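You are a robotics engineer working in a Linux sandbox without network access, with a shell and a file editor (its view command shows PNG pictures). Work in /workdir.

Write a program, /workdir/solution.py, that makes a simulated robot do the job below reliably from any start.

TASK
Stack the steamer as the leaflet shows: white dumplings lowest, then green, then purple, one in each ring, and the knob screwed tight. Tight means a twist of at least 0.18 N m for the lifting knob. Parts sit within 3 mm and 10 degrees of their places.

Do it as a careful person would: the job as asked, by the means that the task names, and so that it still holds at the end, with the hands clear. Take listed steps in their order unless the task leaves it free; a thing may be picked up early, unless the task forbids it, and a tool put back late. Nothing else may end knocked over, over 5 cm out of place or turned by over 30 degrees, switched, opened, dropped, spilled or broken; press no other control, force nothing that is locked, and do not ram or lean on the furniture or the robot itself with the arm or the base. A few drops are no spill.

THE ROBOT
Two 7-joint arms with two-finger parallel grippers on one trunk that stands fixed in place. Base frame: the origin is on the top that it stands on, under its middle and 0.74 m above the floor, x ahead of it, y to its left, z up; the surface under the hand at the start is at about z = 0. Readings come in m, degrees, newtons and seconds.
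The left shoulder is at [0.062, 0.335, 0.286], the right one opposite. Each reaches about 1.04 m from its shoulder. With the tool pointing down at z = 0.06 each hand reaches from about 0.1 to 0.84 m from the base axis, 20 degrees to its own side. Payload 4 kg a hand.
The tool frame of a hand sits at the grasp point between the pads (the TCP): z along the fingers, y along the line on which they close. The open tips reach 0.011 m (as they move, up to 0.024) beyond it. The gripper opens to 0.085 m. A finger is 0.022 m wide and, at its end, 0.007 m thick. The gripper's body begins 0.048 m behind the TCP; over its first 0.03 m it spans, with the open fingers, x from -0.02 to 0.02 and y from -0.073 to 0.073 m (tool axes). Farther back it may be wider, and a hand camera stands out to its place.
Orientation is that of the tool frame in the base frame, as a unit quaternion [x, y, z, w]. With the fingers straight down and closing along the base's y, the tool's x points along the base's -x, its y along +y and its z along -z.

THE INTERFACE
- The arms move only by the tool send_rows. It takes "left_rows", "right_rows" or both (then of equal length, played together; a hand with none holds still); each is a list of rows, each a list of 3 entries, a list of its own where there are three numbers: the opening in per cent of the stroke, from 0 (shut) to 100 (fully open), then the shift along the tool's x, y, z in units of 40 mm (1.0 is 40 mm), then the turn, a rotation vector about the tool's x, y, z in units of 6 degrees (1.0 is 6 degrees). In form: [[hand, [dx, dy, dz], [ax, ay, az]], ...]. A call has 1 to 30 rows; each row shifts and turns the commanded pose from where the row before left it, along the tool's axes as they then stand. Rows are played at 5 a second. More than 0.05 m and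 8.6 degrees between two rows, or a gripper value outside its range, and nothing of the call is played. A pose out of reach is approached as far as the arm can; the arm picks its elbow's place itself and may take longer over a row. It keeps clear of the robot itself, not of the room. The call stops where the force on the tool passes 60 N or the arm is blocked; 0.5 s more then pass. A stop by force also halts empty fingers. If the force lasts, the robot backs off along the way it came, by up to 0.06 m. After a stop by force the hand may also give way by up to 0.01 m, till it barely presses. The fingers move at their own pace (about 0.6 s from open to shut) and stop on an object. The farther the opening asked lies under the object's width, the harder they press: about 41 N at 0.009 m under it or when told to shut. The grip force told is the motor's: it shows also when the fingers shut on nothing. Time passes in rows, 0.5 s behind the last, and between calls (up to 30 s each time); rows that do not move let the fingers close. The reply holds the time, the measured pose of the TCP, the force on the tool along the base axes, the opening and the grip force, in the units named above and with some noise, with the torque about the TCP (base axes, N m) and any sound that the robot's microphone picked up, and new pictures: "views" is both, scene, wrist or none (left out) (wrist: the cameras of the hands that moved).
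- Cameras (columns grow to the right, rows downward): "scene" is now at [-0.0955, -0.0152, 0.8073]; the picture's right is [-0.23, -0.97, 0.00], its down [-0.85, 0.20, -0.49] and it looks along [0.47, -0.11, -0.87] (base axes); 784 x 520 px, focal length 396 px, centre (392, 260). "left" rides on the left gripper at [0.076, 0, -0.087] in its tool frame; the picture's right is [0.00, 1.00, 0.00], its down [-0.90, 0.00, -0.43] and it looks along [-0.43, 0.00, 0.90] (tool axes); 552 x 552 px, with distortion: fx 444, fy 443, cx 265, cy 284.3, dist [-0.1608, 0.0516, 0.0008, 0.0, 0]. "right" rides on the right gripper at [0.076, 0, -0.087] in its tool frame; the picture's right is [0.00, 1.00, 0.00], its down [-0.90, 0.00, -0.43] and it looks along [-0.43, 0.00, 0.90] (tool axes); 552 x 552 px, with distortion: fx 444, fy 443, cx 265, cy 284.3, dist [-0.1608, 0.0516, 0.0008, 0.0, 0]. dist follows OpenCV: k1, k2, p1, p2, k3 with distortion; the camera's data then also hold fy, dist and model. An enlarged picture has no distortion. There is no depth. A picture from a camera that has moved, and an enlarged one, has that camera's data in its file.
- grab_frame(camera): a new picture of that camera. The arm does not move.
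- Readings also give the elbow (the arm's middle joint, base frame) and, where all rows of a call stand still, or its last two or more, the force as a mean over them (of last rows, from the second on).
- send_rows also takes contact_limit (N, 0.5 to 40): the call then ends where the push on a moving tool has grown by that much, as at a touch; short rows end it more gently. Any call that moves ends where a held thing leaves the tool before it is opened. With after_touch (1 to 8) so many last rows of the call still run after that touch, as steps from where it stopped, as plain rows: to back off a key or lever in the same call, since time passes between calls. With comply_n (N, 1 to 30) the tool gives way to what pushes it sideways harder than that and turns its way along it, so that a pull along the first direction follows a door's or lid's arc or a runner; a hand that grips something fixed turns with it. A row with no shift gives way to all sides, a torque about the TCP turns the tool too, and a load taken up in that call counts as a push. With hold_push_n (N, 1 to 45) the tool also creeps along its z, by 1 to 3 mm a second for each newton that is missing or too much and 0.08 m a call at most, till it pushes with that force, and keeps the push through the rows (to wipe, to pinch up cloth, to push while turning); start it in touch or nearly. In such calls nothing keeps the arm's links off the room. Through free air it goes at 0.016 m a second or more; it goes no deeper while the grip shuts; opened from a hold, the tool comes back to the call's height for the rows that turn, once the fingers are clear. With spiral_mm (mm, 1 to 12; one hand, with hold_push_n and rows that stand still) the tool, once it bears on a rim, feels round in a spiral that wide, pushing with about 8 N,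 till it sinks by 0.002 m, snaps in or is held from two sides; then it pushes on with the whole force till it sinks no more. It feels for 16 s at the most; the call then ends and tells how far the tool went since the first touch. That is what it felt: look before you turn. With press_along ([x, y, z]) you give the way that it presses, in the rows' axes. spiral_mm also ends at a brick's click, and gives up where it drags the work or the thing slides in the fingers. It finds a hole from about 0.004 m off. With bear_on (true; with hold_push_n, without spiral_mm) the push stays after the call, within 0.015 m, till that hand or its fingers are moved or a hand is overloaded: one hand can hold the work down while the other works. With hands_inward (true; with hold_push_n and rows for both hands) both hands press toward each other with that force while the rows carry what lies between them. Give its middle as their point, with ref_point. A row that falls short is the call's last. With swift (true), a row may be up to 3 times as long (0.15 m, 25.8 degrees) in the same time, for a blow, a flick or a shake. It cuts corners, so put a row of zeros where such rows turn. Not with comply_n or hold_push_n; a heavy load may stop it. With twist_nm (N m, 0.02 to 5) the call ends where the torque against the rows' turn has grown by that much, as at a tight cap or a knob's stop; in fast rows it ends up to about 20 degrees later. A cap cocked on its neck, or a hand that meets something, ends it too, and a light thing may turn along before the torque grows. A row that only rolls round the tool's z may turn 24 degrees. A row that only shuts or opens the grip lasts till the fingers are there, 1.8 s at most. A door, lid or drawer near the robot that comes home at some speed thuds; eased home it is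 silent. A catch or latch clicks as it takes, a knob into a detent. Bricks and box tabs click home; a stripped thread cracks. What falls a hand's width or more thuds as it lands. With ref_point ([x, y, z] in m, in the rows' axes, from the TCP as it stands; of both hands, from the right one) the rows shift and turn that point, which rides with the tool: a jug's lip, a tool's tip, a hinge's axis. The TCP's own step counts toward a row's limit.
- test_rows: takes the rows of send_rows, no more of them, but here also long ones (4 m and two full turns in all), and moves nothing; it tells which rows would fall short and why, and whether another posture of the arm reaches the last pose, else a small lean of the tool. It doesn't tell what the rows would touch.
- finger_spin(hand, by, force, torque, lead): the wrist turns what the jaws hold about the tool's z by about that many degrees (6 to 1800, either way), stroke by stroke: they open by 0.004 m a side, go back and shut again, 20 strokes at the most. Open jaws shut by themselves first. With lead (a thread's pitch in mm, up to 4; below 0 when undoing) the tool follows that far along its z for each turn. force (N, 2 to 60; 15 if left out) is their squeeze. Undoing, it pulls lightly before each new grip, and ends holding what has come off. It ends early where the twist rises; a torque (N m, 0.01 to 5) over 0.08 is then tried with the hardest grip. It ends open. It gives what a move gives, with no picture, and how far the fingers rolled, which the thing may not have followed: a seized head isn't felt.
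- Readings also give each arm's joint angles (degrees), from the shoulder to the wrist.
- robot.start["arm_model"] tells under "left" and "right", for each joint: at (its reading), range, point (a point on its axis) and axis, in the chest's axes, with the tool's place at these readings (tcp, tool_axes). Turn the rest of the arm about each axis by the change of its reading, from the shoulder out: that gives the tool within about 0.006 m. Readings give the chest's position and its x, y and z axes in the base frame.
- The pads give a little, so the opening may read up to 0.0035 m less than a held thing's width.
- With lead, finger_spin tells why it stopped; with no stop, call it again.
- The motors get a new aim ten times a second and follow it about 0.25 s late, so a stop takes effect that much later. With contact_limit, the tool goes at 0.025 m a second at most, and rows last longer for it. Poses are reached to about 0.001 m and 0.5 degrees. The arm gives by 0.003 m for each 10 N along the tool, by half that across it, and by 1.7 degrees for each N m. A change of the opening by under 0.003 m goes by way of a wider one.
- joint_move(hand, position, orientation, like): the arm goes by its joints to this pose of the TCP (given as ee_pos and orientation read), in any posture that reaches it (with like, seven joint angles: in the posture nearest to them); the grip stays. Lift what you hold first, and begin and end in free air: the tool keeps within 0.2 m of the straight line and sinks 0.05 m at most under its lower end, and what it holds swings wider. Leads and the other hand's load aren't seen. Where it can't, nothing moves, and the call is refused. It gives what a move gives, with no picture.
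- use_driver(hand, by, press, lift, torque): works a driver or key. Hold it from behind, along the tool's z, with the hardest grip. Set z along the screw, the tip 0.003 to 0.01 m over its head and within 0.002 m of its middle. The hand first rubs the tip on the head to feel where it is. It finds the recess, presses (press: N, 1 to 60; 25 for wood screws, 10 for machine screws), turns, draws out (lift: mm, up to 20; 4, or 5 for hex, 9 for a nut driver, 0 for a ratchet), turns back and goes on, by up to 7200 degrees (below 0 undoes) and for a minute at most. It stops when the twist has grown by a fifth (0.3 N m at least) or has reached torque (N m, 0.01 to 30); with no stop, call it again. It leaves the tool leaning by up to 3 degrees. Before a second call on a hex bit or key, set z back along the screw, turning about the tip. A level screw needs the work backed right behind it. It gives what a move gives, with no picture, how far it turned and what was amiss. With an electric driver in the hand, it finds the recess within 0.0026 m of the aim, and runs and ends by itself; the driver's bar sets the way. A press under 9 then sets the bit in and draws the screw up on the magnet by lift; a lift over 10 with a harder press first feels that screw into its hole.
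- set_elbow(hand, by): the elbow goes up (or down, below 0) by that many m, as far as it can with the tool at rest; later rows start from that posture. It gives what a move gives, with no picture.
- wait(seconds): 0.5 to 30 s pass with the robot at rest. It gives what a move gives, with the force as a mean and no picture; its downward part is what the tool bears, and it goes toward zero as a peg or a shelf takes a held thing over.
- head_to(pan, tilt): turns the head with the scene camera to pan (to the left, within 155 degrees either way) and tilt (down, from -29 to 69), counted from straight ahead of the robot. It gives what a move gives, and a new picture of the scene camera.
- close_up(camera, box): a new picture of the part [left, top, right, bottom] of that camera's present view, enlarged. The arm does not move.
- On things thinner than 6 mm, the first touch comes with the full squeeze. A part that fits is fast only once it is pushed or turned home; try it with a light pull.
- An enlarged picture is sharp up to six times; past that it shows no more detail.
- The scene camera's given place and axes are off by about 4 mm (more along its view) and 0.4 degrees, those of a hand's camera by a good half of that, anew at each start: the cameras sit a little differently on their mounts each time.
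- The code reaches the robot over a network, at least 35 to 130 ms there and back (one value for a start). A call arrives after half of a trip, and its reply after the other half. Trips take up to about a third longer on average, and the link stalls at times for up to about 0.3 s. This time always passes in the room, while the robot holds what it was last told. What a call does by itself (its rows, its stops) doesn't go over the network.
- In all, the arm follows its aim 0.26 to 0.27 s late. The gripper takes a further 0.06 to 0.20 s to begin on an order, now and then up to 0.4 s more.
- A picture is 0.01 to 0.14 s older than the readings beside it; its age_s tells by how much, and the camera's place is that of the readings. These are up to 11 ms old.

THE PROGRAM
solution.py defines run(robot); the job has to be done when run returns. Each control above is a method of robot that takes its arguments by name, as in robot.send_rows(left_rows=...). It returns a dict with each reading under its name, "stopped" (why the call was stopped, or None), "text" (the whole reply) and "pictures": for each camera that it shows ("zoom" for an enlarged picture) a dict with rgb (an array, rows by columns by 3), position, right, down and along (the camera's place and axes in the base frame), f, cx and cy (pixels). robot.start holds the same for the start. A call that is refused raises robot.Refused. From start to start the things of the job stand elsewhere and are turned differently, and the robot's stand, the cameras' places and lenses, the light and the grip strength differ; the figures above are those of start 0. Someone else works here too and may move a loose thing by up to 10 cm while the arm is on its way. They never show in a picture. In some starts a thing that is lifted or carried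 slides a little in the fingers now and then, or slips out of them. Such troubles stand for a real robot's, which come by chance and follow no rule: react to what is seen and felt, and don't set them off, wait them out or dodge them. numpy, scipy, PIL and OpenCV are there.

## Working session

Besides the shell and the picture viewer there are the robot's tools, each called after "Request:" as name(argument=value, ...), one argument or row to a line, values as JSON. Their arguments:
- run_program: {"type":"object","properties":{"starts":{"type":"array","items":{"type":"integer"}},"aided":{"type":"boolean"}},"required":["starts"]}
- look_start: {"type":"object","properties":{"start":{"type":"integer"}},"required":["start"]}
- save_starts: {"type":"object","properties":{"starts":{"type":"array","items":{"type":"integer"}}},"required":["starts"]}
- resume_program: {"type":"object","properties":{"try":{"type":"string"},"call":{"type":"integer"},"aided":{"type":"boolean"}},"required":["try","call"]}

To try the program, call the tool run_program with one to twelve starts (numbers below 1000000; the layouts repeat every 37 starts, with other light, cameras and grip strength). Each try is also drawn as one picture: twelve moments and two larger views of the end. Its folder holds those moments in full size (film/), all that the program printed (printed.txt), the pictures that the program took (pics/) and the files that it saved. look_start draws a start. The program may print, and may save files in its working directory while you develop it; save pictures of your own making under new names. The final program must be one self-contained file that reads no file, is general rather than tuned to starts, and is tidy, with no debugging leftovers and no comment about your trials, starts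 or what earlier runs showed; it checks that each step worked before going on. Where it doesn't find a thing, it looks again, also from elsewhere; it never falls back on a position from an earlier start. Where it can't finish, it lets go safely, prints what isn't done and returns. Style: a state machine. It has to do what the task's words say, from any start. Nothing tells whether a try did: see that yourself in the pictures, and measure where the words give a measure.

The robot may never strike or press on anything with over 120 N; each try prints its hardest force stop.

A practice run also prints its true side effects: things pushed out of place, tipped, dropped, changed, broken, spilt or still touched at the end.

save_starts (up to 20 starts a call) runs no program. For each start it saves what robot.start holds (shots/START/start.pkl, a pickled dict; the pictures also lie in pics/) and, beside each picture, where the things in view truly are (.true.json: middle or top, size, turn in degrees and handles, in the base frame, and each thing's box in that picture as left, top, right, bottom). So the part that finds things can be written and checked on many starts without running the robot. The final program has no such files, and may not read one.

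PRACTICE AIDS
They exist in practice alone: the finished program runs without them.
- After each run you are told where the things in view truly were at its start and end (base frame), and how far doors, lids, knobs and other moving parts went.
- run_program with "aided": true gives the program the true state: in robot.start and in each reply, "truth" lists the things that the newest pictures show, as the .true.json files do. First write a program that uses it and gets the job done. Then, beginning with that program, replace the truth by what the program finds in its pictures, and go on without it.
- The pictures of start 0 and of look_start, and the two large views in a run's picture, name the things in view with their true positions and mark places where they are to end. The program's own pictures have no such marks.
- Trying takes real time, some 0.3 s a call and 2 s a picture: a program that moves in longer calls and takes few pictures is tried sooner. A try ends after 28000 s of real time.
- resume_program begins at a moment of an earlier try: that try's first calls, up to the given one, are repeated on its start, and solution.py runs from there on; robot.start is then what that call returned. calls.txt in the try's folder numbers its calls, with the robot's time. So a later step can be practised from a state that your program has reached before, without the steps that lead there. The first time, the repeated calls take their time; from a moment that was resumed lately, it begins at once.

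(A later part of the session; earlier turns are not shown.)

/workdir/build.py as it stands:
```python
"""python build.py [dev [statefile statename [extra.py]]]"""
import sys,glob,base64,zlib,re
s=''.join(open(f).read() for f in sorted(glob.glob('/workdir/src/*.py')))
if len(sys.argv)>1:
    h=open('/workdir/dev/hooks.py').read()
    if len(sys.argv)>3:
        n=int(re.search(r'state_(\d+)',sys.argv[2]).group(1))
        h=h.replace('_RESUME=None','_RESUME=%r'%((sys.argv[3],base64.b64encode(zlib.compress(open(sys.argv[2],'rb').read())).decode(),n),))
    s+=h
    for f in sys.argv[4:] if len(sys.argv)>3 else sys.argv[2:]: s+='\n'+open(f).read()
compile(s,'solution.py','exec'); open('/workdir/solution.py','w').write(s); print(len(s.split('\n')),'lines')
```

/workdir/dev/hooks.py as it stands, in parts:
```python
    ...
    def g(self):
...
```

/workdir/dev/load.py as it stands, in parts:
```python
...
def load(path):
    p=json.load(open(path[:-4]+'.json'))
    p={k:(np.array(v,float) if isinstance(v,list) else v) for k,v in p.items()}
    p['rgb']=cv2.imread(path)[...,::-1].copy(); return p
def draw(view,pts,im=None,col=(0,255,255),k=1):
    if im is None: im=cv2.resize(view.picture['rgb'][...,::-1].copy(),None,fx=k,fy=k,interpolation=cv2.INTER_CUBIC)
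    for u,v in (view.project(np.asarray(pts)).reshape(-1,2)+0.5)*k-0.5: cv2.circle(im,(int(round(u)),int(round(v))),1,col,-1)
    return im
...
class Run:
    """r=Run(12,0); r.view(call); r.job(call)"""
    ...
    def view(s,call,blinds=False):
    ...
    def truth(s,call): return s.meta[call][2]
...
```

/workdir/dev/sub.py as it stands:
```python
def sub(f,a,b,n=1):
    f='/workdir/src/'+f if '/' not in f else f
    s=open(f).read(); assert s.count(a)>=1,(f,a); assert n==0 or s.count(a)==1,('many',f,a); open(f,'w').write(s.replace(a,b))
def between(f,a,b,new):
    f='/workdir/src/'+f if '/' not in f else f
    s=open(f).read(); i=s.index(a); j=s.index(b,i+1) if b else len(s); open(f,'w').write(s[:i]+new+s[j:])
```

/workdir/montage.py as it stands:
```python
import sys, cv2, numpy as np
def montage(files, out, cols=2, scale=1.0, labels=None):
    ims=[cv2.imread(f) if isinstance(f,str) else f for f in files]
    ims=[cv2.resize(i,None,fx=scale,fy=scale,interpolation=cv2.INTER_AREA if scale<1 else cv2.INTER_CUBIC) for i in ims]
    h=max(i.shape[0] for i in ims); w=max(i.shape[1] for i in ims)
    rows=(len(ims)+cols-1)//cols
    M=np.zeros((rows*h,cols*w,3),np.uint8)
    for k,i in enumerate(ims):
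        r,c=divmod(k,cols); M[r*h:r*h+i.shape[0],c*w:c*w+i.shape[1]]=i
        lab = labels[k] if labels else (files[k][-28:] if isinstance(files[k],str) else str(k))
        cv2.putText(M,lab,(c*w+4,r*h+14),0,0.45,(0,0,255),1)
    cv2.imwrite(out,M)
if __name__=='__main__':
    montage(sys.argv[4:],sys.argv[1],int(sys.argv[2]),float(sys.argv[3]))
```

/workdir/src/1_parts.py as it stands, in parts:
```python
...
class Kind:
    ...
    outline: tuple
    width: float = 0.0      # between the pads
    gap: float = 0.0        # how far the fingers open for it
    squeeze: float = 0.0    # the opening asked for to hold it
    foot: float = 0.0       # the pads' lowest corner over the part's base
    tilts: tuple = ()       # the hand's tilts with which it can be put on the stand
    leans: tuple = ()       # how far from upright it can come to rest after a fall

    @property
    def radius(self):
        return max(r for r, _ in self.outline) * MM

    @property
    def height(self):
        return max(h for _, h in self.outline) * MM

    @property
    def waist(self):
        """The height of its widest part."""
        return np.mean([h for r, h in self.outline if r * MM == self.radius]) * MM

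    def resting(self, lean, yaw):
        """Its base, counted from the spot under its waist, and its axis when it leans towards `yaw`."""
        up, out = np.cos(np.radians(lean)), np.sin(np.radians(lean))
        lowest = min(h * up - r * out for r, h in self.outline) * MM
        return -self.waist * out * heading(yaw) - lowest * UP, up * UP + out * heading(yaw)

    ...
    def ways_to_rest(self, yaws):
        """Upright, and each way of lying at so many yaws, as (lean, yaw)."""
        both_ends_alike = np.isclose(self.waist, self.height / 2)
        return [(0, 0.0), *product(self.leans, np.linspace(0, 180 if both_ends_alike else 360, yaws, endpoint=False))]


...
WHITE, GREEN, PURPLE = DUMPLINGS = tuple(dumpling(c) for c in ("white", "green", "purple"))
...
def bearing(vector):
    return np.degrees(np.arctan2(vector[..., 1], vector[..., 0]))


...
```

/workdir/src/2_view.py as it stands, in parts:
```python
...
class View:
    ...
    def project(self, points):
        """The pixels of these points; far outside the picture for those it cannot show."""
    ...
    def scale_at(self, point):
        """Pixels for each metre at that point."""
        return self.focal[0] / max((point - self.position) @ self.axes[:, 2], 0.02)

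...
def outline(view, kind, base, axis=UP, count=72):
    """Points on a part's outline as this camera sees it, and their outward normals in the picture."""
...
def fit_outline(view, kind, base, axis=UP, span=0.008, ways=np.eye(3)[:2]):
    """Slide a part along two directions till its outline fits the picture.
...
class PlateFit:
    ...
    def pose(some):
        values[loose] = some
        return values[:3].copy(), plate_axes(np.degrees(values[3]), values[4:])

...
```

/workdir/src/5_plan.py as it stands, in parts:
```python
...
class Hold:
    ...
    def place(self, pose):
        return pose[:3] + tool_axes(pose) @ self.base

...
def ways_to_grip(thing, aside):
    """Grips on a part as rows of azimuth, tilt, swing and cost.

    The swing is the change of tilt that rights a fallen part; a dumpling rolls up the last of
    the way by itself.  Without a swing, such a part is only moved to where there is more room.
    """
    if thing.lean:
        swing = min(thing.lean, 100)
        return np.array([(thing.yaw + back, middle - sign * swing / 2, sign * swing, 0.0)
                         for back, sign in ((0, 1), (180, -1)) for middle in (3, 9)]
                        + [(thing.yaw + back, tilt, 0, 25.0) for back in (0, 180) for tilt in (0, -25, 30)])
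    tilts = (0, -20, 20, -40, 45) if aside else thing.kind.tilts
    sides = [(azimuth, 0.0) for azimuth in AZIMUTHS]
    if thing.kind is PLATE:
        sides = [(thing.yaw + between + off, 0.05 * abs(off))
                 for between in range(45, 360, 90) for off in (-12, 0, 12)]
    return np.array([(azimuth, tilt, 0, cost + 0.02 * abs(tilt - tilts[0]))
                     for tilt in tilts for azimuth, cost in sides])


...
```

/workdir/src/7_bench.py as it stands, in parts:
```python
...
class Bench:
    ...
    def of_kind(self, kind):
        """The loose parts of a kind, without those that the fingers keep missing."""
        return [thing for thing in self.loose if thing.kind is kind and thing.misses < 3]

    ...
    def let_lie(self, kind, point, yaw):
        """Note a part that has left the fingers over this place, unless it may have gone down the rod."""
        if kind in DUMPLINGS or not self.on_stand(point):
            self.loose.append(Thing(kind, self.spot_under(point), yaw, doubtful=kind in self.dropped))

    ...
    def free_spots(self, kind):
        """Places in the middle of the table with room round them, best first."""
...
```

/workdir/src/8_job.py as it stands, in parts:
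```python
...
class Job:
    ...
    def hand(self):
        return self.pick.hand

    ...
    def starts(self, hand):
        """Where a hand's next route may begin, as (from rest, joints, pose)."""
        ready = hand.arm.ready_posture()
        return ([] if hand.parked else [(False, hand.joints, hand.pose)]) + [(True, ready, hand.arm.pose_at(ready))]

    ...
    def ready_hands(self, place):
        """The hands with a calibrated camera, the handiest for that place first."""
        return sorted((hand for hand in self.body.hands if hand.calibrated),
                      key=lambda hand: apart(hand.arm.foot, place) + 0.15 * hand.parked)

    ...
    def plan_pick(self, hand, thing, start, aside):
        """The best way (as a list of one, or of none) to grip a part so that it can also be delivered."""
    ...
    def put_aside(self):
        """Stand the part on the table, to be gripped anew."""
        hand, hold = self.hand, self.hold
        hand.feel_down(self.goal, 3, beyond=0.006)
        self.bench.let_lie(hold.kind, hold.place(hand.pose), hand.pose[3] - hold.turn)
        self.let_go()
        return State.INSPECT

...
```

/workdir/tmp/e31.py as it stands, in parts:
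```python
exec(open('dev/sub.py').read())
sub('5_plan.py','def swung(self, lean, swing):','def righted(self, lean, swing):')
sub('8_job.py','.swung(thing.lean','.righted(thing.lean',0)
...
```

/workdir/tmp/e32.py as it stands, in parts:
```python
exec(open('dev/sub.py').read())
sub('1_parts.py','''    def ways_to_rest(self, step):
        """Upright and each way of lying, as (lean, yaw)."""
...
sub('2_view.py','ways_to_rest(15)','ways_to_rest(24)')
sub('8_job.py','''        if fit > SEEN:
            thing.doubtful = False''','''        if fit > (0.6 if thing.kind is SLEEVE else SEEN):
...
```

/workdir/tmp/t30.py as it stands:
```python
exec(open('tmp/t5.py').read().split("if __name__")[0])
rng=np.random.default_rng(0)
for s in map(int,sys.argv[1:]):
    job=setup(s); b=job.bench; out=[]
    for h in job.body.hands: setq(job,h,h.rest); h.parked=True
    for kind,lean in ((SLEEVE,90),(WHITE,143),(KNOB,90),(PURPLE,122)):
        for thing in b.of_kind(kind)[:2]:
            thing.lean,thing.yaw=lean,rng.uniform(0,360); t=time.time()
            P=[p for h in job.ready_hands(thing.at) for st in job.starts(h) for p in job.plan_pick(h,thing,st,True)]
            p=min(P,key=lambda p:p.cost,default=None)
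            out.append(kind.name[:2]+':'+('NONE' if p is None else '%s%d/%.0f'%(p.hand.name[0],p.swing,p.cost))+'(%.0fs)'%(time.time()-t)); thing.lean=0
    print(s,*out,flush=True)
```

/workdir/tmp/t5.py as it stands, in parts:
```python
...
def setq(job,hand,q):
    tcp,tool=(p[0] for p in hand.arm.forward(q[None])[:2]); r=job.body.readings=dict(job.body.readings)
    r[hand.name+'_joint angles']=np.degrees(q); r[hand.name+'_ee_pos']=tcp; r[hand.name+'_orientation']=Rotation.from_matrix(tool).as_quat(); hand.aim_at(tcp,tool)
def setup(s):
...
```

```bash
cd /workdir && cat > tmp/e33.py <<'EOF'
exec(open('dev/sub.py').read())
sub('1_parts.py','''        both_ends_alike = np.isclose(self.waist, self.height / 2)
        return [(0, 0.0), *product(self.leans, np.linspace(0, 180 if both_ends_alike else 360, yaws, endpoint=False))]
''','''        turn = 180 if self.both_ends_alike else 360
        return [(0, 0.0), *product(self.leans, np.linspace(0, turn, yaws, endpoint=False))]
''')
sub('1_parts.py','''    def resting(self''','''    @property
    def both_ends_alike(self):
        return np.isclose(self.waist, self.height / 2)

    def resting(self''')
between('5_plan.py','        return np.array([(thing.yaw + back, middle','    tilts = (0, -20','''        ends = thing.yaw + np.array([0, 180] if thing.kind.both_ends_alike else [0])
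        righting = [(end + back + off, middle - sign * swing / 2, sign * swing, 0.2 * abs(off))
                    for end, (back, sign), middle, off in product(ends, ((0, 1), (180, -1)), (3, 9), (-12, 0, 12))]
        moving = [(thing.yaw + back + off, tilt, 0, 25 + 0.2 * abs(off))
                  for back, tilt, off in product((0, 180), (0, -25, 30), (-25, 0, 25))]
        return np.array(righting + moving)
''')
EOF
python tmp/e33.py; cat > tmp/t31.py <<'EOF'
exec(open('tmp/t5.py').read().split("if __name__")[0])
for s in map(int,sys.argv[1:]):
    job=setup(s); b=job.bench
    for h in job.body.hands: setq(job,h,h.rest); h.parked=True
    for kind,lean in ((WHITE,143),):
        thing=b.of_kind(kind)[0]; b.loose.remove(thing); spots=b.free_spots(kind); b.loose.append(thing); out=[]
        for yaw in range(0,360,30):
            thing.at,thing.lean,thing.yaw=spots[0],lean,yaw
            P=[p for h in job.ready_hands(thing.at) for st in job.starts(h) for p in job.plan_pick(h,thing,st,True)]
            p=min(P,key=lambda p:p.cost,default=None)
            out.append(('NONE' if p is None else '%s%d/%.0f'%(p.hand.name[0],p.swing,p.cost)))
        print(s,spots[0],'stand',round(float(bearing(b.stand.at-spots[0]))),*out,flush=True)
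EOF
python tmp/t31.py 0 1 2 3 5 6 8 9 11 13 & python tmp/t30.py 0 1 2 3 4 5 8 9 11 13; wait
```

```text
0 sl:l90/13(2s) sl:NONE(0s) wh:l100/15(2s) wh:r100/13(1s) kn:l90/14(2s) pu:r100/16(1s) pu:l0/37(3s)
1 sl:r90/16(3s) sl:l-90/12(3s) wh:r100/14(3s) wh:r100/22(2s) kn:l90/12(3s) pu:r0/37(2s) pu:r100/13(1s)
0 [ 0.19   -0.0435  0.    ] stand -24 l-100/14 l-100/12 r100/15 r100/13 r100/15 l0/37 l0/37 l100/15 l0/37 l100/15 l100/19 l0/37
2 sl:r0/39(1s) sl:r90/17(2s) wh:l100/46(3s) wh:l0/38(1s) kn:l0/37(3s) pu:r-100/17(2s) pu:l-100/13(3s)
3 sl:r90/15(3s) sl:l-90/12(3s) wh:l0/47(1s) wh:r100/24(0s) kn:r90/15(1s) pu:NONE(0s) pu:r100/13(1s)
1 [ 0.31  -0.021  0.004] stand -79 r100/13 l-100/13 l-100/14 r100/14 r100/13 r100/13 l100/15 l-100/14 l100/14 l100/18 r100/13 r-100/12
4 sl:r0/37(2s) sl:l-90/15(2s) wh:r0/37(3s) wh:l0/37(2s) kn:l90/14(3s) pu:l0/37(3s) pu:l100/14(3s)
2 [0.43  0.005 0.   ] stand -158 l0/37 l100/22 l100/12 l-100/15 r-100/12 r-100/12 r100/16 l0/37 l100/13 r100/12 r100/12 r100/26
5 sl:NONE(0s) sl:r90/17(3s) wh:NONE(0s) wh:r0/50(2s) kn:l0/37(3s) pu:l-100/17(2s) pu:r100/33(3s)
8 sl:l90/22(1s) sl:r0/55(1s) wh:l0/37(2s) wh:l100/13(2s) kn:r0/37(2s) pu:l0/37(2s) pu:l100/18(2s)
3 [ 0.31   -0.0295  0.004 ] stand -87 r100/13 l-100/13 l100/13 r100/12 r100/12 r100/12 l100/12 l100/12 l100/12 l0/37 r100/14 r-100/12
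9 sl:r-90/17(2s) sl:l-90/25(4s) wh:r-100/16(2s) wh:r100/24(2s) kn:l90/16(2s) pu:l100/24(2s) pu:l-100/13(4s)
11 sl:r0/49(1s) sl:l90/13(3s) wh:l-100/12(4s) wh:NONE(0s) kn:l0/38(4s) pu:r100/15(1s) pu:r0/42(2s)
5 [0.29  0.054 0.   ] stand 34 r100/24 r0/38 l100/19 r100/17 r100/16 r-100/19 r100/19 l100/17 l100/13 l100/16 r-100/13 r-100/19
13 sl:l0/42(2s) sl:NONE(0s) wh:r0/37(4s) wh:l-100/13(3s) kn:r90/16(2s) pu:NONE(0s) pu:l-100/13(2s)
6 [ 0.23   -0.0155  0.004 ] stand 68 r-100/14 r100/14 l-100/23 r100/17 r100/16 r100/16 r0/37 l100/16 l100/18 l100/28 r100/16 r100/13
8 [ 0.27  -0.04   0.004] stand 81 r-100/13 l-100/12 l100/14 r-100/21 r100/17 r100/13 l100/16 l100/14 l100/20 l100/16 r100/14 r-100/13
9 [ 0.31  -0.037  0.004] stand 74 r100/13 l-100/13 l-100/15 r100/16 r100/14 r100/13 l100/14 l100/13 l100/18 l100/15 r100/13 r100/13
11 [ 0.27  -0.001  0.004] stand -69 r100/14 l-100/13 r100/14 r100/14 r100/14 r100/13 r100/18 l100/14 l100/14 l100/16 r100/14 r-100/14
13 [ 0.23   -0.0155  0.004 ] stand 68 l100/17 l100/12 l-100/23 r100/19 r100/17 r-100/21 r0/37 l100/14 l100/17 l100/21 r100/16 l100/13
```

```bash
cd /workdir && python - <<'EOF'
exec(open('dev/sub.py').read())
sub('8_job.py','''        self.bench.let_lie(hold.kind, hold.place(hand.pose), hand.pose[3] - hold.turn)
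''','''        self.bench.let_lie(hold.kind, hold.place(hand.pose), hand.pose[3] - hold.turn)
        self.refused.append(self.goal)
''')
EOF
python build.py dev tmp/x_topple.py
```

```text
2640 lines
```

Request:
run_program(
  starts=[18,15,2,10],
  aided=true,
)

```text
start 18: the program ran to its end; ended at 701 s after 481 calls; force stops 0; side effects: none; picture: runs/029_start18/film.png
truly, at the start (base frame, m): steamer stand middle [0.394, -0.109, 0.093], turned -13.0 degrees; steaming plate middle [0.466, 0.262, 0.013], turned -70.0 degrees; white dumpling middle [0.538, -0.138, 0.015], turned 77.0 degrees; white dumpling middle [0.168, -0.246, 0.015], turned 88.0 degrees; white dumpling middle [0.229, -0.068, 0.015], turned 176.0 degrees; white dumpling middle [0.588, -0.391, 0.015], turned -161.0 degrees; spacer sleeve middle [0.2, 0.134, 0.016], turned 32.0 degrees; steaming plate middle [0.466, 0.096, 0.013], turned -35.0 degrees; green dumpling middle [0.349, -0.256, 0.019], turned -148.0 degrees; green dumpling middle [0.51, -0.406, 0.019], turned -115.0 degrees; green dumpling middle [0.425, -0.518, 0.015], turned -169.0 degrees; spacer sleeve middle [0.53, -0.083, 0.016], turned 103.0 degrees; steaming plate middle [0.3, 0.262, 0.013], turned -90.0 degrees; purple dumpling middle [0.337, -0.417, 0.019], turned 66.0 degrees; purple dumpling middle [0.258, -0.427, 0.019], turned 72.0 degrees; purple dumpling middle [0.355, -0.336, 0.019], turned -146.0 degrees
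truly, at the end (base frame, m): steamer stand middle [0.436, -0.08, 0.093], turned -15.0 degrees; steaming plate middle [0.436, -0.081, 0.037], turned -105.0 degrees; white dumpling middle [0.447, -0.037, 0.046], turned -44.0 degrees; white dumpling middle [0.425, -0.127, 0.046], turned -41.0 degrees; white dumpling middle [0.392, -0.069, 0.046], turned 57.0 degrees; white dumpling middle [0.482, -0.094, 0.046], turned -11.0 degrees; spacer sleeve middle [0.437, -0.08, 0.108], turned 76.0 degrees; steaming plate middle [0.436, -0.081, 0.084], turned -15.0 degrees; green dumpling middle [0.482, -0.092, 0.094], turned 123.0 degrees; green dumpling middle [0.425, -0.125, 0.094], turned 140.0 degrees; green dumpling middle [0.393, -0.068, 0.094], turned -154.0 degrees; green dumpling middle [0.449, -0.036, 0.094], turned -63.0 degrees; spacer sleeve middle [0.53, -0.083, 0.016], turned 103.0 degrees; steaming plate middle [0.436, -0.08, 0.132], turned -105.0 degrees; purple dumpling middle [0.392, -0.069, 0.142], turned -84.0 degrees; purple dumpling middle [0.448, -0.036, 0.142], turned 138.0 degrees
                                                                                                                                                                                                                                                                                                                                                                                                                                                                                                                                                                                                                                                                                                                                                                                                                                                                                                                                                                                                                                                                                                                                                                                                                                                                                                                                  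                                                                                                                                                                                                                                                                                                                                                                                                                                                                                                                                                                                                                                                                                                                                                                                                                                                                                                                                                                                                                                                                                                                                                                                               
END stacked 17 clock 701.0 could not find a clear way to a sleeve

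start 15: the program ran to its end; ended at 1341 s after 784 calls; force stops 0; side effects: none; picture: runs/029_start15/film.png
truly, at the start (base frame, m): steamer stand middle [0.353, -0.029, 0.093], turned -92.0 degrees; steaming plate middle [0.466, 0.362, 0.013], turned -70.0 degrees; white dumpling middle [0.213, 0.016, 0.015], turned -152.0 degrees; white dumpling middle [0.386, -0.402, 0.015], turned 82.0 degrees; white dumpling middle [0.437, -0.159, 0.019], turned 83.0 degrees; white dumpling middle [0.349, -0.265, 0.019], turned -58.0 degrees; spacer sleeve middle [0.278, 0.258, 0.02], turned -46.0 degrees; steaming plate middle [0.466, 0.196, 0.013], turned -35.0 degrees; green dumpling middle [0.525, -0.092, 0.015], turned 89.0 degrees; green dumpling middle [0.51, -0.443, 0.015], turned -82.0 degrees; green dumpling middle [0.148, -0.086, 0.015], turned 175.0 degrees; green dumpling middle [0.646, -0.267, 0.015], turned 146.0 degrees; spacer sleeve middle [0.151, 0.009, 0.016], turned -2.0 degrees; steaming plate middle [0.3, 0.362, 0.013], turned -90.0 degrees; purple dumpling middle [0.518, -0.014, 0.015], turned 85.0 degrees; purple dumpling middle [0.175, -0.272, 0.015], turned 105.0 degrees
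truly, at the end (base frame, m): steamer stand middle [0.353, -0.029, 0.093], turned -91.0 degrees; steaming plate middle [0.353, -0.028, 0.132], turned -3.0 degrees; white dumpling middle [0.307, -0.026, 0.046], turned -128.0 degrees; white dumpling middle [0.352, -0.075, 0.046], turned -53.0 degrees; steaming plate middle [0.353, -0.029, 0.036], turned -92.0 degrees; green dumpling middle [0.307, -0.027, 0.094], turned 42.0 degrees; spacer sleeve middle [0.353, -0.029, 0.156], turned 108.0 degrees; steaming plate middle [0.353, -0.029, 0.084], turned 178.0 degrees; purple dumpling middle [0.356, 0.018, 0.142], turned 73.0 degrees; purple dumpling middle [0.399, -0.031, 0.142], turned 73.0 degrees; purple dumpling middle [0.309, -0.027, 0.142], turned 45.0 degrees; purple dumpling middle [0.352, -0.074, 0.142], turned -123.0 degrees; lifting knob middle [0.353, -0.029, 0.184], turned 45.0 degrees
                                                                                                                                                                                                                                                                                                                                                                                                                                                                                                                                                                                                                                                                                                                                                                                                                                                                                                                                                                                                                                                                                                                                                                                                                                                                                                                                                                                                                                                                                                                                               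                                                                                                                                                                                                                                                                                                                                                                                                                                                                                                                                                                                                                                                                                                                                                                                                                                                                                                                                                                                                         
END stacked 19 clock 1340.8 a part slipped

start 2: the program ran to its end; ended at 794 s after 593 calls; force stops 0; side effects: none; picture: runs/029_start2/film.png
truly, at the start (base frame, m): steamer stand middle [0.296, -0.05, 0.093], turned -178.0 degrees; steaming plate middle [0.416, 0.312, 0.013], turned -70.0 degrees; white dumpling middle [0.088, 0.012, 0.015], turned 85.0 degrees; white dumpling middle [0.144, -0.297, 0.015], turned -98.0 degrees; white dumpling middle [0.566, -0.42, 0.015], turned 49.0 degrees; spacer sleeve middle [0.088, 0.091, 0.016], turned 120.0 degrees; steaming plate middle [0.416, 0.146, 0.013], turned -35.0 degrees; green dumpling middle [0.222, -0.462, 0.015], turned 28.0 degrees; green dumpling middle [0.31, -0.448, 0.015], turned -152.0 degrees; green dumpling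 middle [0.437, -0.462, 0.015], turned -112.0 degrees; green dumpling middle [0.209, -0.318, 0.019], turned 128.0 degrees; spacer sleeve middle [0.147, -0.051, 0.016], turned -95.0 degrees; steaming plate middle [0.25, 0.312, 0.013], turned -90.0 degrees; purple dumpling middle [0.454, -0.101, 0.015], turned -39.0 degrees; purple dumpling middle [0.134, -0.213, 0.015], turned 34.0 degrees; purple dumpling middle [0.438, -0.295, 0.019], turned 106.0 degrees
truly, at the end (base frame, m): steamer stand middle [0.296, -0.05, 0.093], turned -178.0 degrees; steaming plate middle [0.416, 0.312, 0.013], turned -70.0 degrees; white dumpling middle [0.088, 0.012, 0.015], turned 85.0 degrees; white dumpling middle [0.343, -0.049, 0.046], turned 46.0 degrees; white dumpling middle [0.294, -0.003, 0.046], turned -24.0 degrees; white dumpling middle [0.132, -0.422, 0.015], turned -83.0 degrees; spacer sleeve middle [0.088, 0.091, 0.016], turned 120.0 degrees; steaming plate middle [0.295, -0.051, 0.037], turned -88.0 degrees; green dumpling middle [0.222, -0.462, 0.015], turned 28.0 degrees; green dumpling middle [0.31, -0.448, 0.015], turned -152.0 degrees; green dumpling middle [0.437, -0.462, 0.015], turned -112.0 degrees; green dumpling middle [0.209, -0.318, 0.019], turned 128.0 degrees; spacer sleeve middle [0.147, -0.051, 0.016], turned -95.0 degrees; steaming plate middle [0.25, 0.312, 0.013], turned -90.0 degrees; purple dumpling middle [0.454, -0.101, 0.015], turned -39.0 degrees; purple dumpling middle [0.134, -0.213, 0.015], turned 34.0 degrees
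                                                                                                                                                                                                                                                                                                                                                                                                                                                                                                                                                                                                                                                                                                                                                                                                                                                                                                                                                                                                                                                                                                                                                                                                                                                                                                                                                                                                                                                                                                                                                                                                                                                                                                                                                                                                                                                                                                                                                                                                                                                                                                                                                                                                                                                                                                                                                                                                                                                                                                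                                            
END stacked 1 clock 794.0 could not make out the stack

start 10: the program ran to its end; ended at 1129 s after 712 calls; force stops 0; side effects: none; picture: runs/029_start10/film.png
truly, at the start (base frame, m): steamer stand middle [0.354, -0.021, 0.093], turned -84.0 degrees; steaming plate middle [0.466, 0.362, 0.013], turned -70.0 degrees; white dumpling middle [0.127, -0.205, 0.015], turned 93.0 degrees; white dumpling middle [0.383, -0.321, 0.019], turned 101.0 degrees; white dumpling middle [0.267, -0.159, 0.019], turned -177.0 degrees; white dumpling middle [0.362, -0.174, 0.019], turned -81.0 degrees; spacer sleeve middle [0.253, 0.227, 0.02], turned 87.0 degrees; steaming plate middle [0.466, 0.196, 0.013], turned -35.0 degrees; green dumpling middle [0.13, -0.004, 0.015], turned -126.0 degrees; green dumpling middle [0.489, -0.153, 0.019], turned 74.0 degrees; green dumpling middle [0.551, -0.395, 0.015], turned -1.0 degrees; green dumpling middle [0.203, -0.049, 0.015], turned -141.0 degrees; spacer sleeve middle [0.275, 0.179, 0.02], turned -120.0 degrees; steaming plate middle [0.3, 0.362, 0.013], turned -90.0 degrees; purple dumpling middle [0.405, -0.252, 0.019], turned 165.0 degrees; purple dumpling middle [0.436, -0.443, 0.015], turned -163.0 degrees
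truly, at the end (base frame, m): steamer stand middle [0.354, -0.021, 0.093], turned -84.0 degrees; steaming plate middle [0.354, -0.021, 0.132], turned 5.0 degrees; white dumpling middle [0.307, -0.027, 0.046], turned -159.0 degrees; white dumpling middle [0.359, -0.066, 0.046], turned -43.0 degrees; steaming plate middle [0.354, -0.021, 0.084], turned -85.0 degrees; green dumpling middle [0.309, -0.026, 0.094], turned 91.0 degrees; steaming plate middle [0.354, -0.021, 0.036], turned -174.0 degrees; purple dumpling middle [0.309, -0.026, 0.142], turned -115.0 degrees; purple dumpling middle [0.359, -0.065, 0.142], turned 52.0 degrees; purple dumpling middle [0.351, 0.025, 0.142], turned 148.0 degrees; purple dumpling middle [0.401, -0.017, 0.142], turned -4.0 degrees; spacer sleeve middle [0.354, -0.021, 0.156], turned 56.0 degrees; lifting knob middle [0.354, -0.021, 0.184], turned -76.0 degrees
                                                                                                                                                                                                                                                                                                                                                                                                                                                                                                                                                                                                                                                                                                                                                                                                                                                                                                                                                                                                                                                                                                                                                                                                                                                                                                                                                                                                                                                                                                                                              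                                                                                                                                                                                                                                                                                                                                                                                                                                                                                                                                                                                                                                                                                                                                                                                                                                                                                                                                                                                                          
END stacked 19 clock 1128.5 a part slipped
```

```bash
cd /workdir; python notable.py 29 | cut -c1-230 | grep -v "^   [^|]*| c .*send_rows" | head -230
```

```text
== 029_start10
   #59 calibrate left plate | ! 62 joint_move raised Refused('it found no way there; nothing moved')
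    [ 84.3] #62 recover it found no way there; nothing moved
   #251 grasp left green | TOPPLE 263 green dumpling [ 0.2004 -0.0522 0.1102 -135.108 69.2055]
    [ 390.1] #265 recover a part slipped
   #338 examine right green | rests 355 3 green dumpling (array([ 0.2266, -0.026 , 0. ]), 122, np.float64(225.0), np.float32(0.8086974)) ('green du', [0.224, -0.029, 0.016], 94.0, 122)
   #355 choose left green | pick left green dumpling [ 0.2266 -0.026 0. ] grip [-147. -41.] cost 15.9 rest ASIDE SWING 100 cpu 3.1
    [ 566.1] #371 put_aside
   #382 examine left green | rests 395 3 green dumpling (array([0.3306, 0.1836, 0.004 ]), 0, 0.0, np.float32(0.8798781)) ('green du', [0.331, 0.184, 0.019], 176.0, 0)
   #598 set_knob right knob | felt -2.0 off [0.3468 0.2449]
   #609 screw_tight right knob | knob height 612 0.17787612225926455
   #609 screw_tight right knob | knob height 701 0.1727505006149605
   #709 finish right knob | The steamer is stacked and its knob is tight.
   #709 finish right knob | END stacked 19 clock 1128.5 a part slipped
== 029_start15
   #199 grasp left sleeve | TOPPLE 209 sleeve [ 0.16 0.0151 0.0964 -149.9137 -34.9907]
    [ 316.1] #211 recover a part slipped
   #274 set_in_ring right green | felt None off [0.1981 0.3339]
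   #428 set_in_ring right purple | felt None off [-0.134 -0.1697]
    [ 736.4] #486 search
   #486 search right purple | stand [ 0.3525 -0.029 0. ] -2.2 {'plate': 0, 'white ': 0, 'green ': 0, 'purple': 0, 'sleeve': 1, 'knob': 1}
   #490 examine right purple | rests 511 3 sleeve (array([0.1892, 0.0585, 0. ]), 90, np.float64(0.0), np.float32(0.8138146)) ('spacer s', [0.189, 0.058, 0.01], 87.0, 90)
   #511 choose right sleeve | pick right sleeve [0.1892 0.0585 0. ] grip [168. -36.] cost 22.2 rest ASIDE SWING 90 cpu 4.0
    [ 827.7] #529 put_aside
   #529 put_aside right sleeve | felt 1.7 off [-0.3146 -0.2806]
   #540 examine right sleeve | rests 553 3 sleeve (array([ 0.1699, -0.1045, 0. ]), 0, 0.0, np.float32(1.0072441)) ('spacer s', [0.17, -0.105, 0.016], 80.0, 0)
   #560 grasp left sleeve | TOPPLE 570 sleeve [ 0.1588 -0.1081 0.1065 14.9556 -30.022 ]
    [ 909.6] #572 recover a part slipped
   #581 examine left sleeve | rests 594 3 sleeve (array([ 0.1874, -0.0994, 0. ]), 90, np.float64(30.0), np.float32(0.855622)) ('spacer s', [0.187, -0.1, 0.01], 118.0, 90)
   #594 choose left sleeve | pick left sleeve [ 0.1874 -0.0994 0. ] grip [-162. -36.] cost 19.9 rest ASIDE SWING 90 cpu 3.0
    [ 986.4] #609 put_aside
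   #620 examine left sleeve | rests 637 3 sleeve (array([0.2305, 0.055 , 0. ]), 0, 0.0, np.float32(0.9964729)) ('spacer s', [0.231, 0.055, 0.016], 126.0, 0)
   #673 set_knob right knob | felt 6.1 off [0.5859 0.2443]
   #684 screw_tight right knob | knob height 687 0.179083352306566
   #684 screw_tight right knob | knob height 772 0.17130521627510215
   #781 finish right knob | The steamer is stacked and its knob is tight.
   #781 finish right knob | END stacked 19 clock 1340.8 a part slipped
== 029_start18
   #37 take_stock  | stand [ 0.4359 -0.081 0. ] 75.2 {'plate': 3, 'white ': 4, 'green ': 3, 'purple': 4, 'sleeve': 2, 'knob': 1}
   #176 inspect right white | stacked 5 stand [ 0.4359 -0.0808 0. ] 75.4 offs [0.4, 0.6, 2.0, 1.4] loose on it []
   #206 inspect right sleeve | stacked 6 stand [ 0.4359 -0.0805 0. ] 75.4 offs [2.5, 0.5, 1.6, 0.7] loose on it []
   #375 set_in_ring right purple | felt None off [-0.0572 0.2815]
   #382 inspect right purple | stacked 14 stand [ 0.4358 -0.0805 0. ] 75.2 offs [2.0] loose on it []
   #408 inspect right purple | stacked 15 stand [ 0.436 -0.081 0. ] 75.7 offs [2.0, 0.0] loose on it []
   #426 set_in_ring right purple | felt None off [-0.522 0.1369]
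   #456 inspect right purple | stacked 17 stand [ 0.436 -0.0806 0. ] 75.1 offs [0.4, 2.1, 0.2, 0.2] loose on it []
    [ 663.2] #459 search
   #459 search right purple | stand [ 0.436 -0.0806 0. ] 75.1 {'plate': 0, 'white ': 0, 'green ': 0, 'purple': 0, 'sleeve': 1, 'knob': 1}
    [ 672.8] #466 search
   #466 search right purple | stand [ 0.436 -0.0806 0. ] 75.1 {'plate': 0, 'white ': 0, 'green ': 0, 'purple': 0, 'sleeve': 1, 'knob': 1}
   #469 examine right purple | rests 478 2 sleeve (array([ 0.5303, -0.0841, 0. ]), 0, 0.0, np.float32(1.0064386)) ('spacer s', [0.53, -0.083, 0.016], 103.0, 0)
    [ 692.9] #478 give_up
   #478 give_up right purple | Stopped: could not find a clear way to a sleeve.
   #478 finish right purple | Not done: sleeve, knob.
   #478 finish right purple | END stacked 17 clock 701.0 could not find a clear way to a sleeve
== 029_start2
   #34 take_stock  | stand [ 0.296 -0.0506 0. ] 2.0 {'plate': 3, 'white ': 3, 'green ': 3, 'purple': 4, 'sleeve': 3, 'knob': 1}
   #41 grasp left plate | gap 45 left [ 0.268 0.778 0.098 -0.009 0.022 0.076 0.122]
   #41 grasp left plate | gap 46 left [ 0.27 0.779 0.097 -0.009 0.02 0.077 0.124]
   #102 inspect left white | unclear 109 1 [array([ 0.3413, -0.0494, 0.03 ])]
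   #102 inspect left white | unclear 112 2 []
   #102 inspect left white | stacked 1 stand [ 0.2953 -0.0506 0. ] 1.8 offs [] loose on it [('white dumpling', 4.0)]
   #129 inspect right white | unclear 132 1 [array([ 0.341 , -0.0476, 0.03 ])]
   #129 inspect right white | unclear 135 2 []
   #152 inspect right white | unclear 155 1 [array([ 0.3415, -0.0475, 0.03 ])]
   #152 inspect right white | unclear 162 2 []
   #152 inspect right white | stacked 2 stand [ 0.296 -0.0503 0. ] 3.6 offs [2.4] loose on it [('white dumpling', 2.8)]
   #182 inspect left white | unclear 189 1 [array([ 0.3409, -0.0512, 0.03 ])]
   #182 inspect left white | unclear 192 2 []
   #182 inspect left white | stacked 1 stand [ 0.2951 -0.0503 0. ] -1.2 offs [] loose on it [('white dumpling', 6.3), ('white dumpling', 2.7)]
   #210 inspect right white | unclear 213 1 [array([ 0.3413, -0.0511, 0.03 ])]
   #210 inspect right white | unclear 216 2 []
   #210 inspect right white | stacked 2 stand [ 0.2956 -0.0504 0. ] -1.0 offs [0.9] loose on it [('white dumpling', 6.7)]
   #233 inspect right white | unclear 240 1 [array([ 0.3409, -0.0513, 0.03 ])]
   #233 inspect right white | unclear 247 2 []
   #233 inspect right white | stacked 1 stand [ 0.2953 -0.0507 0. ] -0.9 offs [] loose on it [('white dumpling', 7.6), ('white dumpling', 2.8)]
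   #258 set_in_ring right white | felt None off [0.2926 0.0777]
   #264 inspect right white | unclear 267 1 [array([ 0.3415, -0.0511, 0.03 ])]
   #264 inspect right white | unclear 270 2 []
   #264 inspect right white | stacked 2 stand [ 0.2957 -0.0505 0. ] -0.7 offs [0.7] loose on it [('white dumpling', 6.3)]
   #287 inspect right white | unclear 293 1 [array([ 0.341 , -0.0513, 0.03 ])]
   #287 inspect right white | unclear 300 2 []
   #287 inspect right white | stacked 1 stand [ 0.2953 -0.0509 0. ] -0.5 offs [] loose on it [('white dumpling', 7.1), ('white dumpling', 3.1)]
   #319 inspect right white | unclear 322 1 [array([ 0.341 , -0.0507, 0.03 ])]
   #319 inspect right white | unclear 325 2 []
   #319 inspect right white | stacked 2 stand [ 0.2954 -0.0504 0. ] -0.2 offs [2.0] loose on it [('white dumpling', 5.4)]
   #346 inspect right white | unclear 352 1 [array([ 0.3412, -0.0487, 0.03 ])]
   #346 inspect right white | unclear 359 2 []
   #346 inspect right white | stacked 1 stand [ 0.2954 -0.0507 0. ] 2.8 offs [] loose on it [('white dumpling', 7.6), ('white dumpling', 2.4)]
   #370 set_in_ring right white | felt None off [-0.2113 -0.7936]
   #377 inspect right white | unclear 380 1 [array([ 0.3411, -0.0491, 0.03 ])]
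   #377 inspect right white | unclear 383 2 []
   #377 inspect right white | stacked 2 stand [ 0.2956 -0.0506 0. ] 2.0 offs [1.5] loose on it [('white dumpling', 6.4)]
   #394 set_in_ring right white | felt None off [ 0.2599 -0.0417]
   #400 inspect right white | unclear 406 1 [array([ 0.3408, -0.0492, 0.03 ])]
   #400 inspect right white | unclear 413 2 []
   #400 inspect right white | stacked 1 stand [ 0.2953 -0.0508 0. ] 2.1 offs [] loose on it [('white dumpling', 8.0), ('white dumpling', 3.3)]
   #431 inspect right white | unclear 434 1 [array([ 0.3412, -0.0481, 0.03 ])]
   #431 inspect right white | unclear 437 2 []
   #431 inspect right white | stacked 1 stand [ 0.2956 -0.0504 0. ] 3.0 offs [] loose on it [('white dumpling', 5.8), ('white dumpling', 2.9)]
   #454 inspect right white | unclear 457 1 [array([ 0.3409, -0.0483, 0.03 ])]
   #454 inspect right white | unclear 460 2 []
   #454 inspect right white | stacked 1 stand [ 0.2953 -0.0504 0. ] 2.8 offs [] loose on it [('white dumpling', 5.8), ('white dumpling', 2.8)]
   #477 inspect right white | unclear 480 1 [array([ 0.3414, -0.0486, 0.03 ])]
   #477 inspect right white | unclear 483 2 []
   #477 inspect right white | stacked 1 stand [ 0.2959 -0.0506 0. ] 2.6 offs [] loose on it [('white dumpling', 5.9), ('white dumpling', 2.3)]
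   #497 set_in_ring right white | felt None off [-0.2087 -0.3985]
   #505 inspect right white | unclear 508 1 [array([ 0.3411, -0.0484, 0.03 ])]
   #505 inspect right white | unclear 511 2 []
   #505 inspect right white | stacked 2 stand [ 0.2954 -0.0505 0. ] 2.6 offs [2.2] loose on it [('white dumpling', 5.4)]
   #531 inspect right white | unclear 538 1 [array([ 0.341 , -0.0484, 0.03 ])]
   #531 inspect right white | unclear 545 2 []
   #531 inspect right white | stacked 1 stand [ 0.2955 -0.0505 0. ] 2.6 offs [] loose on it [('white dumpling', 8.0), ('white dumpling', 2.5)]
   #556 set_in_ring right white | felt None off [-0.1886 -0.4503]
   #562 inspect right white | unclear 565 1 [array([ 0.3411, -0.0485, 0.03 ])]
   #562 inspect right white | unclear 568 2 []
   #562 inspect right white | stacked 1 stand [ 0.2955 -0.0504 0. ] 2.4 offs [] loose on it [('white dumpling', 5.9), ('white dumpling', 2.6)]
   #581 set_in_ring right white | felt None off [ 0.2089 -0.0803]
    [ 788.1] #590 give_up
   #590 give_up right white | Stopped: could not make out the stack.
   #590 finish right white | Not done: white dumpling, white dumpling, white dumpling, white dumpling, sleeve, plate, green dumpling, green dumpling, green dumpling, green dumpling, sleeve, plate, purple dumpling, purple dumpling
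   #590 finish right white | END stacked 1 clock 794.0 could not make out the stack
```

```bash
cd /workdir && cat > tmp/t32.py <<'EOF'
exec(open('dev/load.py').read())
r=Run(29,2); ims=[]; lab=[]
for k in (109,112,132,135,213,216,267,270):
    v=r.view(k); j=r.job(k+1 if k+1 in r.states else k+8); b=j.bench
    T=[t for t in r.truth(k) if 'white' in t['name'] and t['centre'][2]>0.04]
    im=None
    for t in T:
        c=np.array(t['centre']); base=np.array([c[0],c[1],0.03]); f=fit_outline(v,WHITE,base,span=0.02); g=fit_outline(v,WHITE,base,span=0.004)
        print(k,c,'wide',(f[0]-base)*1000,f[1],'local',(g[0]-base)*1000,g[1])
        im=draw(v,outline(v,WHITE,base)[0][::3],im,k=2); im=draw(v,outline(v,WHITE,f[0])[0][::3],im,(0,0,255),k=2)
    c=np.array([0.325,-0.035,0.04]); p=v.project(c)*2; h=int(0.06*v.scale_at(c)*2)
    ims.append(cv2.resize(cv2.getRectSubPix(im,(2*h,2*h),(float(p[0]),float(p[1]))),(400,400))); lab.append(str(k))
montage(ims,'tmp/m1.png',4,1.0,lab)
EOF
python tmp/t32.py
```

```text
109 [ 0.341 -0.049  0.046] wide [-0.5315  0.0861  0.    ] 0.3417102 local [-0.5314  0.0827  0.    ] 0.34156543
112 [ 0.341 -0.049  0.046] wide [-3.7059 -0.0156  0.    ] 0.58031964 local [-3.7049 -0.0175  0.    ] 0.5785964
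132 [ 0.343 -0.047  0.046] wide [ 0.0784 -0.6828  0.    ] 0.37102696 local [ 0.069  -0.6744  0.    ] 0.37131038
135 [ 0.343 -0.047  0.046] wide [-2.7042 -0.9927  0.    ] 0.59297305 local [-2.6922 -0.9929  0.    ] 0.5928648
213 [ 0.343 -0.051  0.046] wide [0.2305 0.2422 0.    ] 0.36421648 local [0.2436 0.2405 0.    ] 0.36384594
213 [ 0.295 -0.003  0.046] wide [ 0.0804 -0.1932  0.    ] 0.47166654 local [ 0.0734 -0.1951  0.    ] 0.47163022
216 [ 0.343 -0.051  0.046] wide [-2.5779 -0.0289  0.    ] 0.602296 local [-2.5897 -0.02    0.    ] 0.6009329
216 [ 0.295 -0.003  0.046] wide [-5.0697  1.2641  0.    ] 0.6201071 local [-5.0779  1.2604  0.    ] 0.6182789
267 [ 0.344 -0.051  0.046] wide [-0.6401 -0.2182  0.    ] 0.3737676 local [-0.6396 -0.2107  0.    ] 0.3737041
267 [ 0.296 -0.002  0.046] wide [ 0.1342 -0.488   0.    ] 0.4661389 local [ 0.1433 -0.4915  0.    ] 0.46550834
270 [ 0.344 -0.051  0.046] wide [-3.2855 -0.1946  0.    ] 0.5899737 local [-3.2932 -0.1989  0.    ] 0.5897484
270 [ 0.296 -0.002  0.046] wide [-5.1467  1.0883  0.    ] 0.62548566 local [-2.7661  0.8597  0.    ] 0.53253216
```

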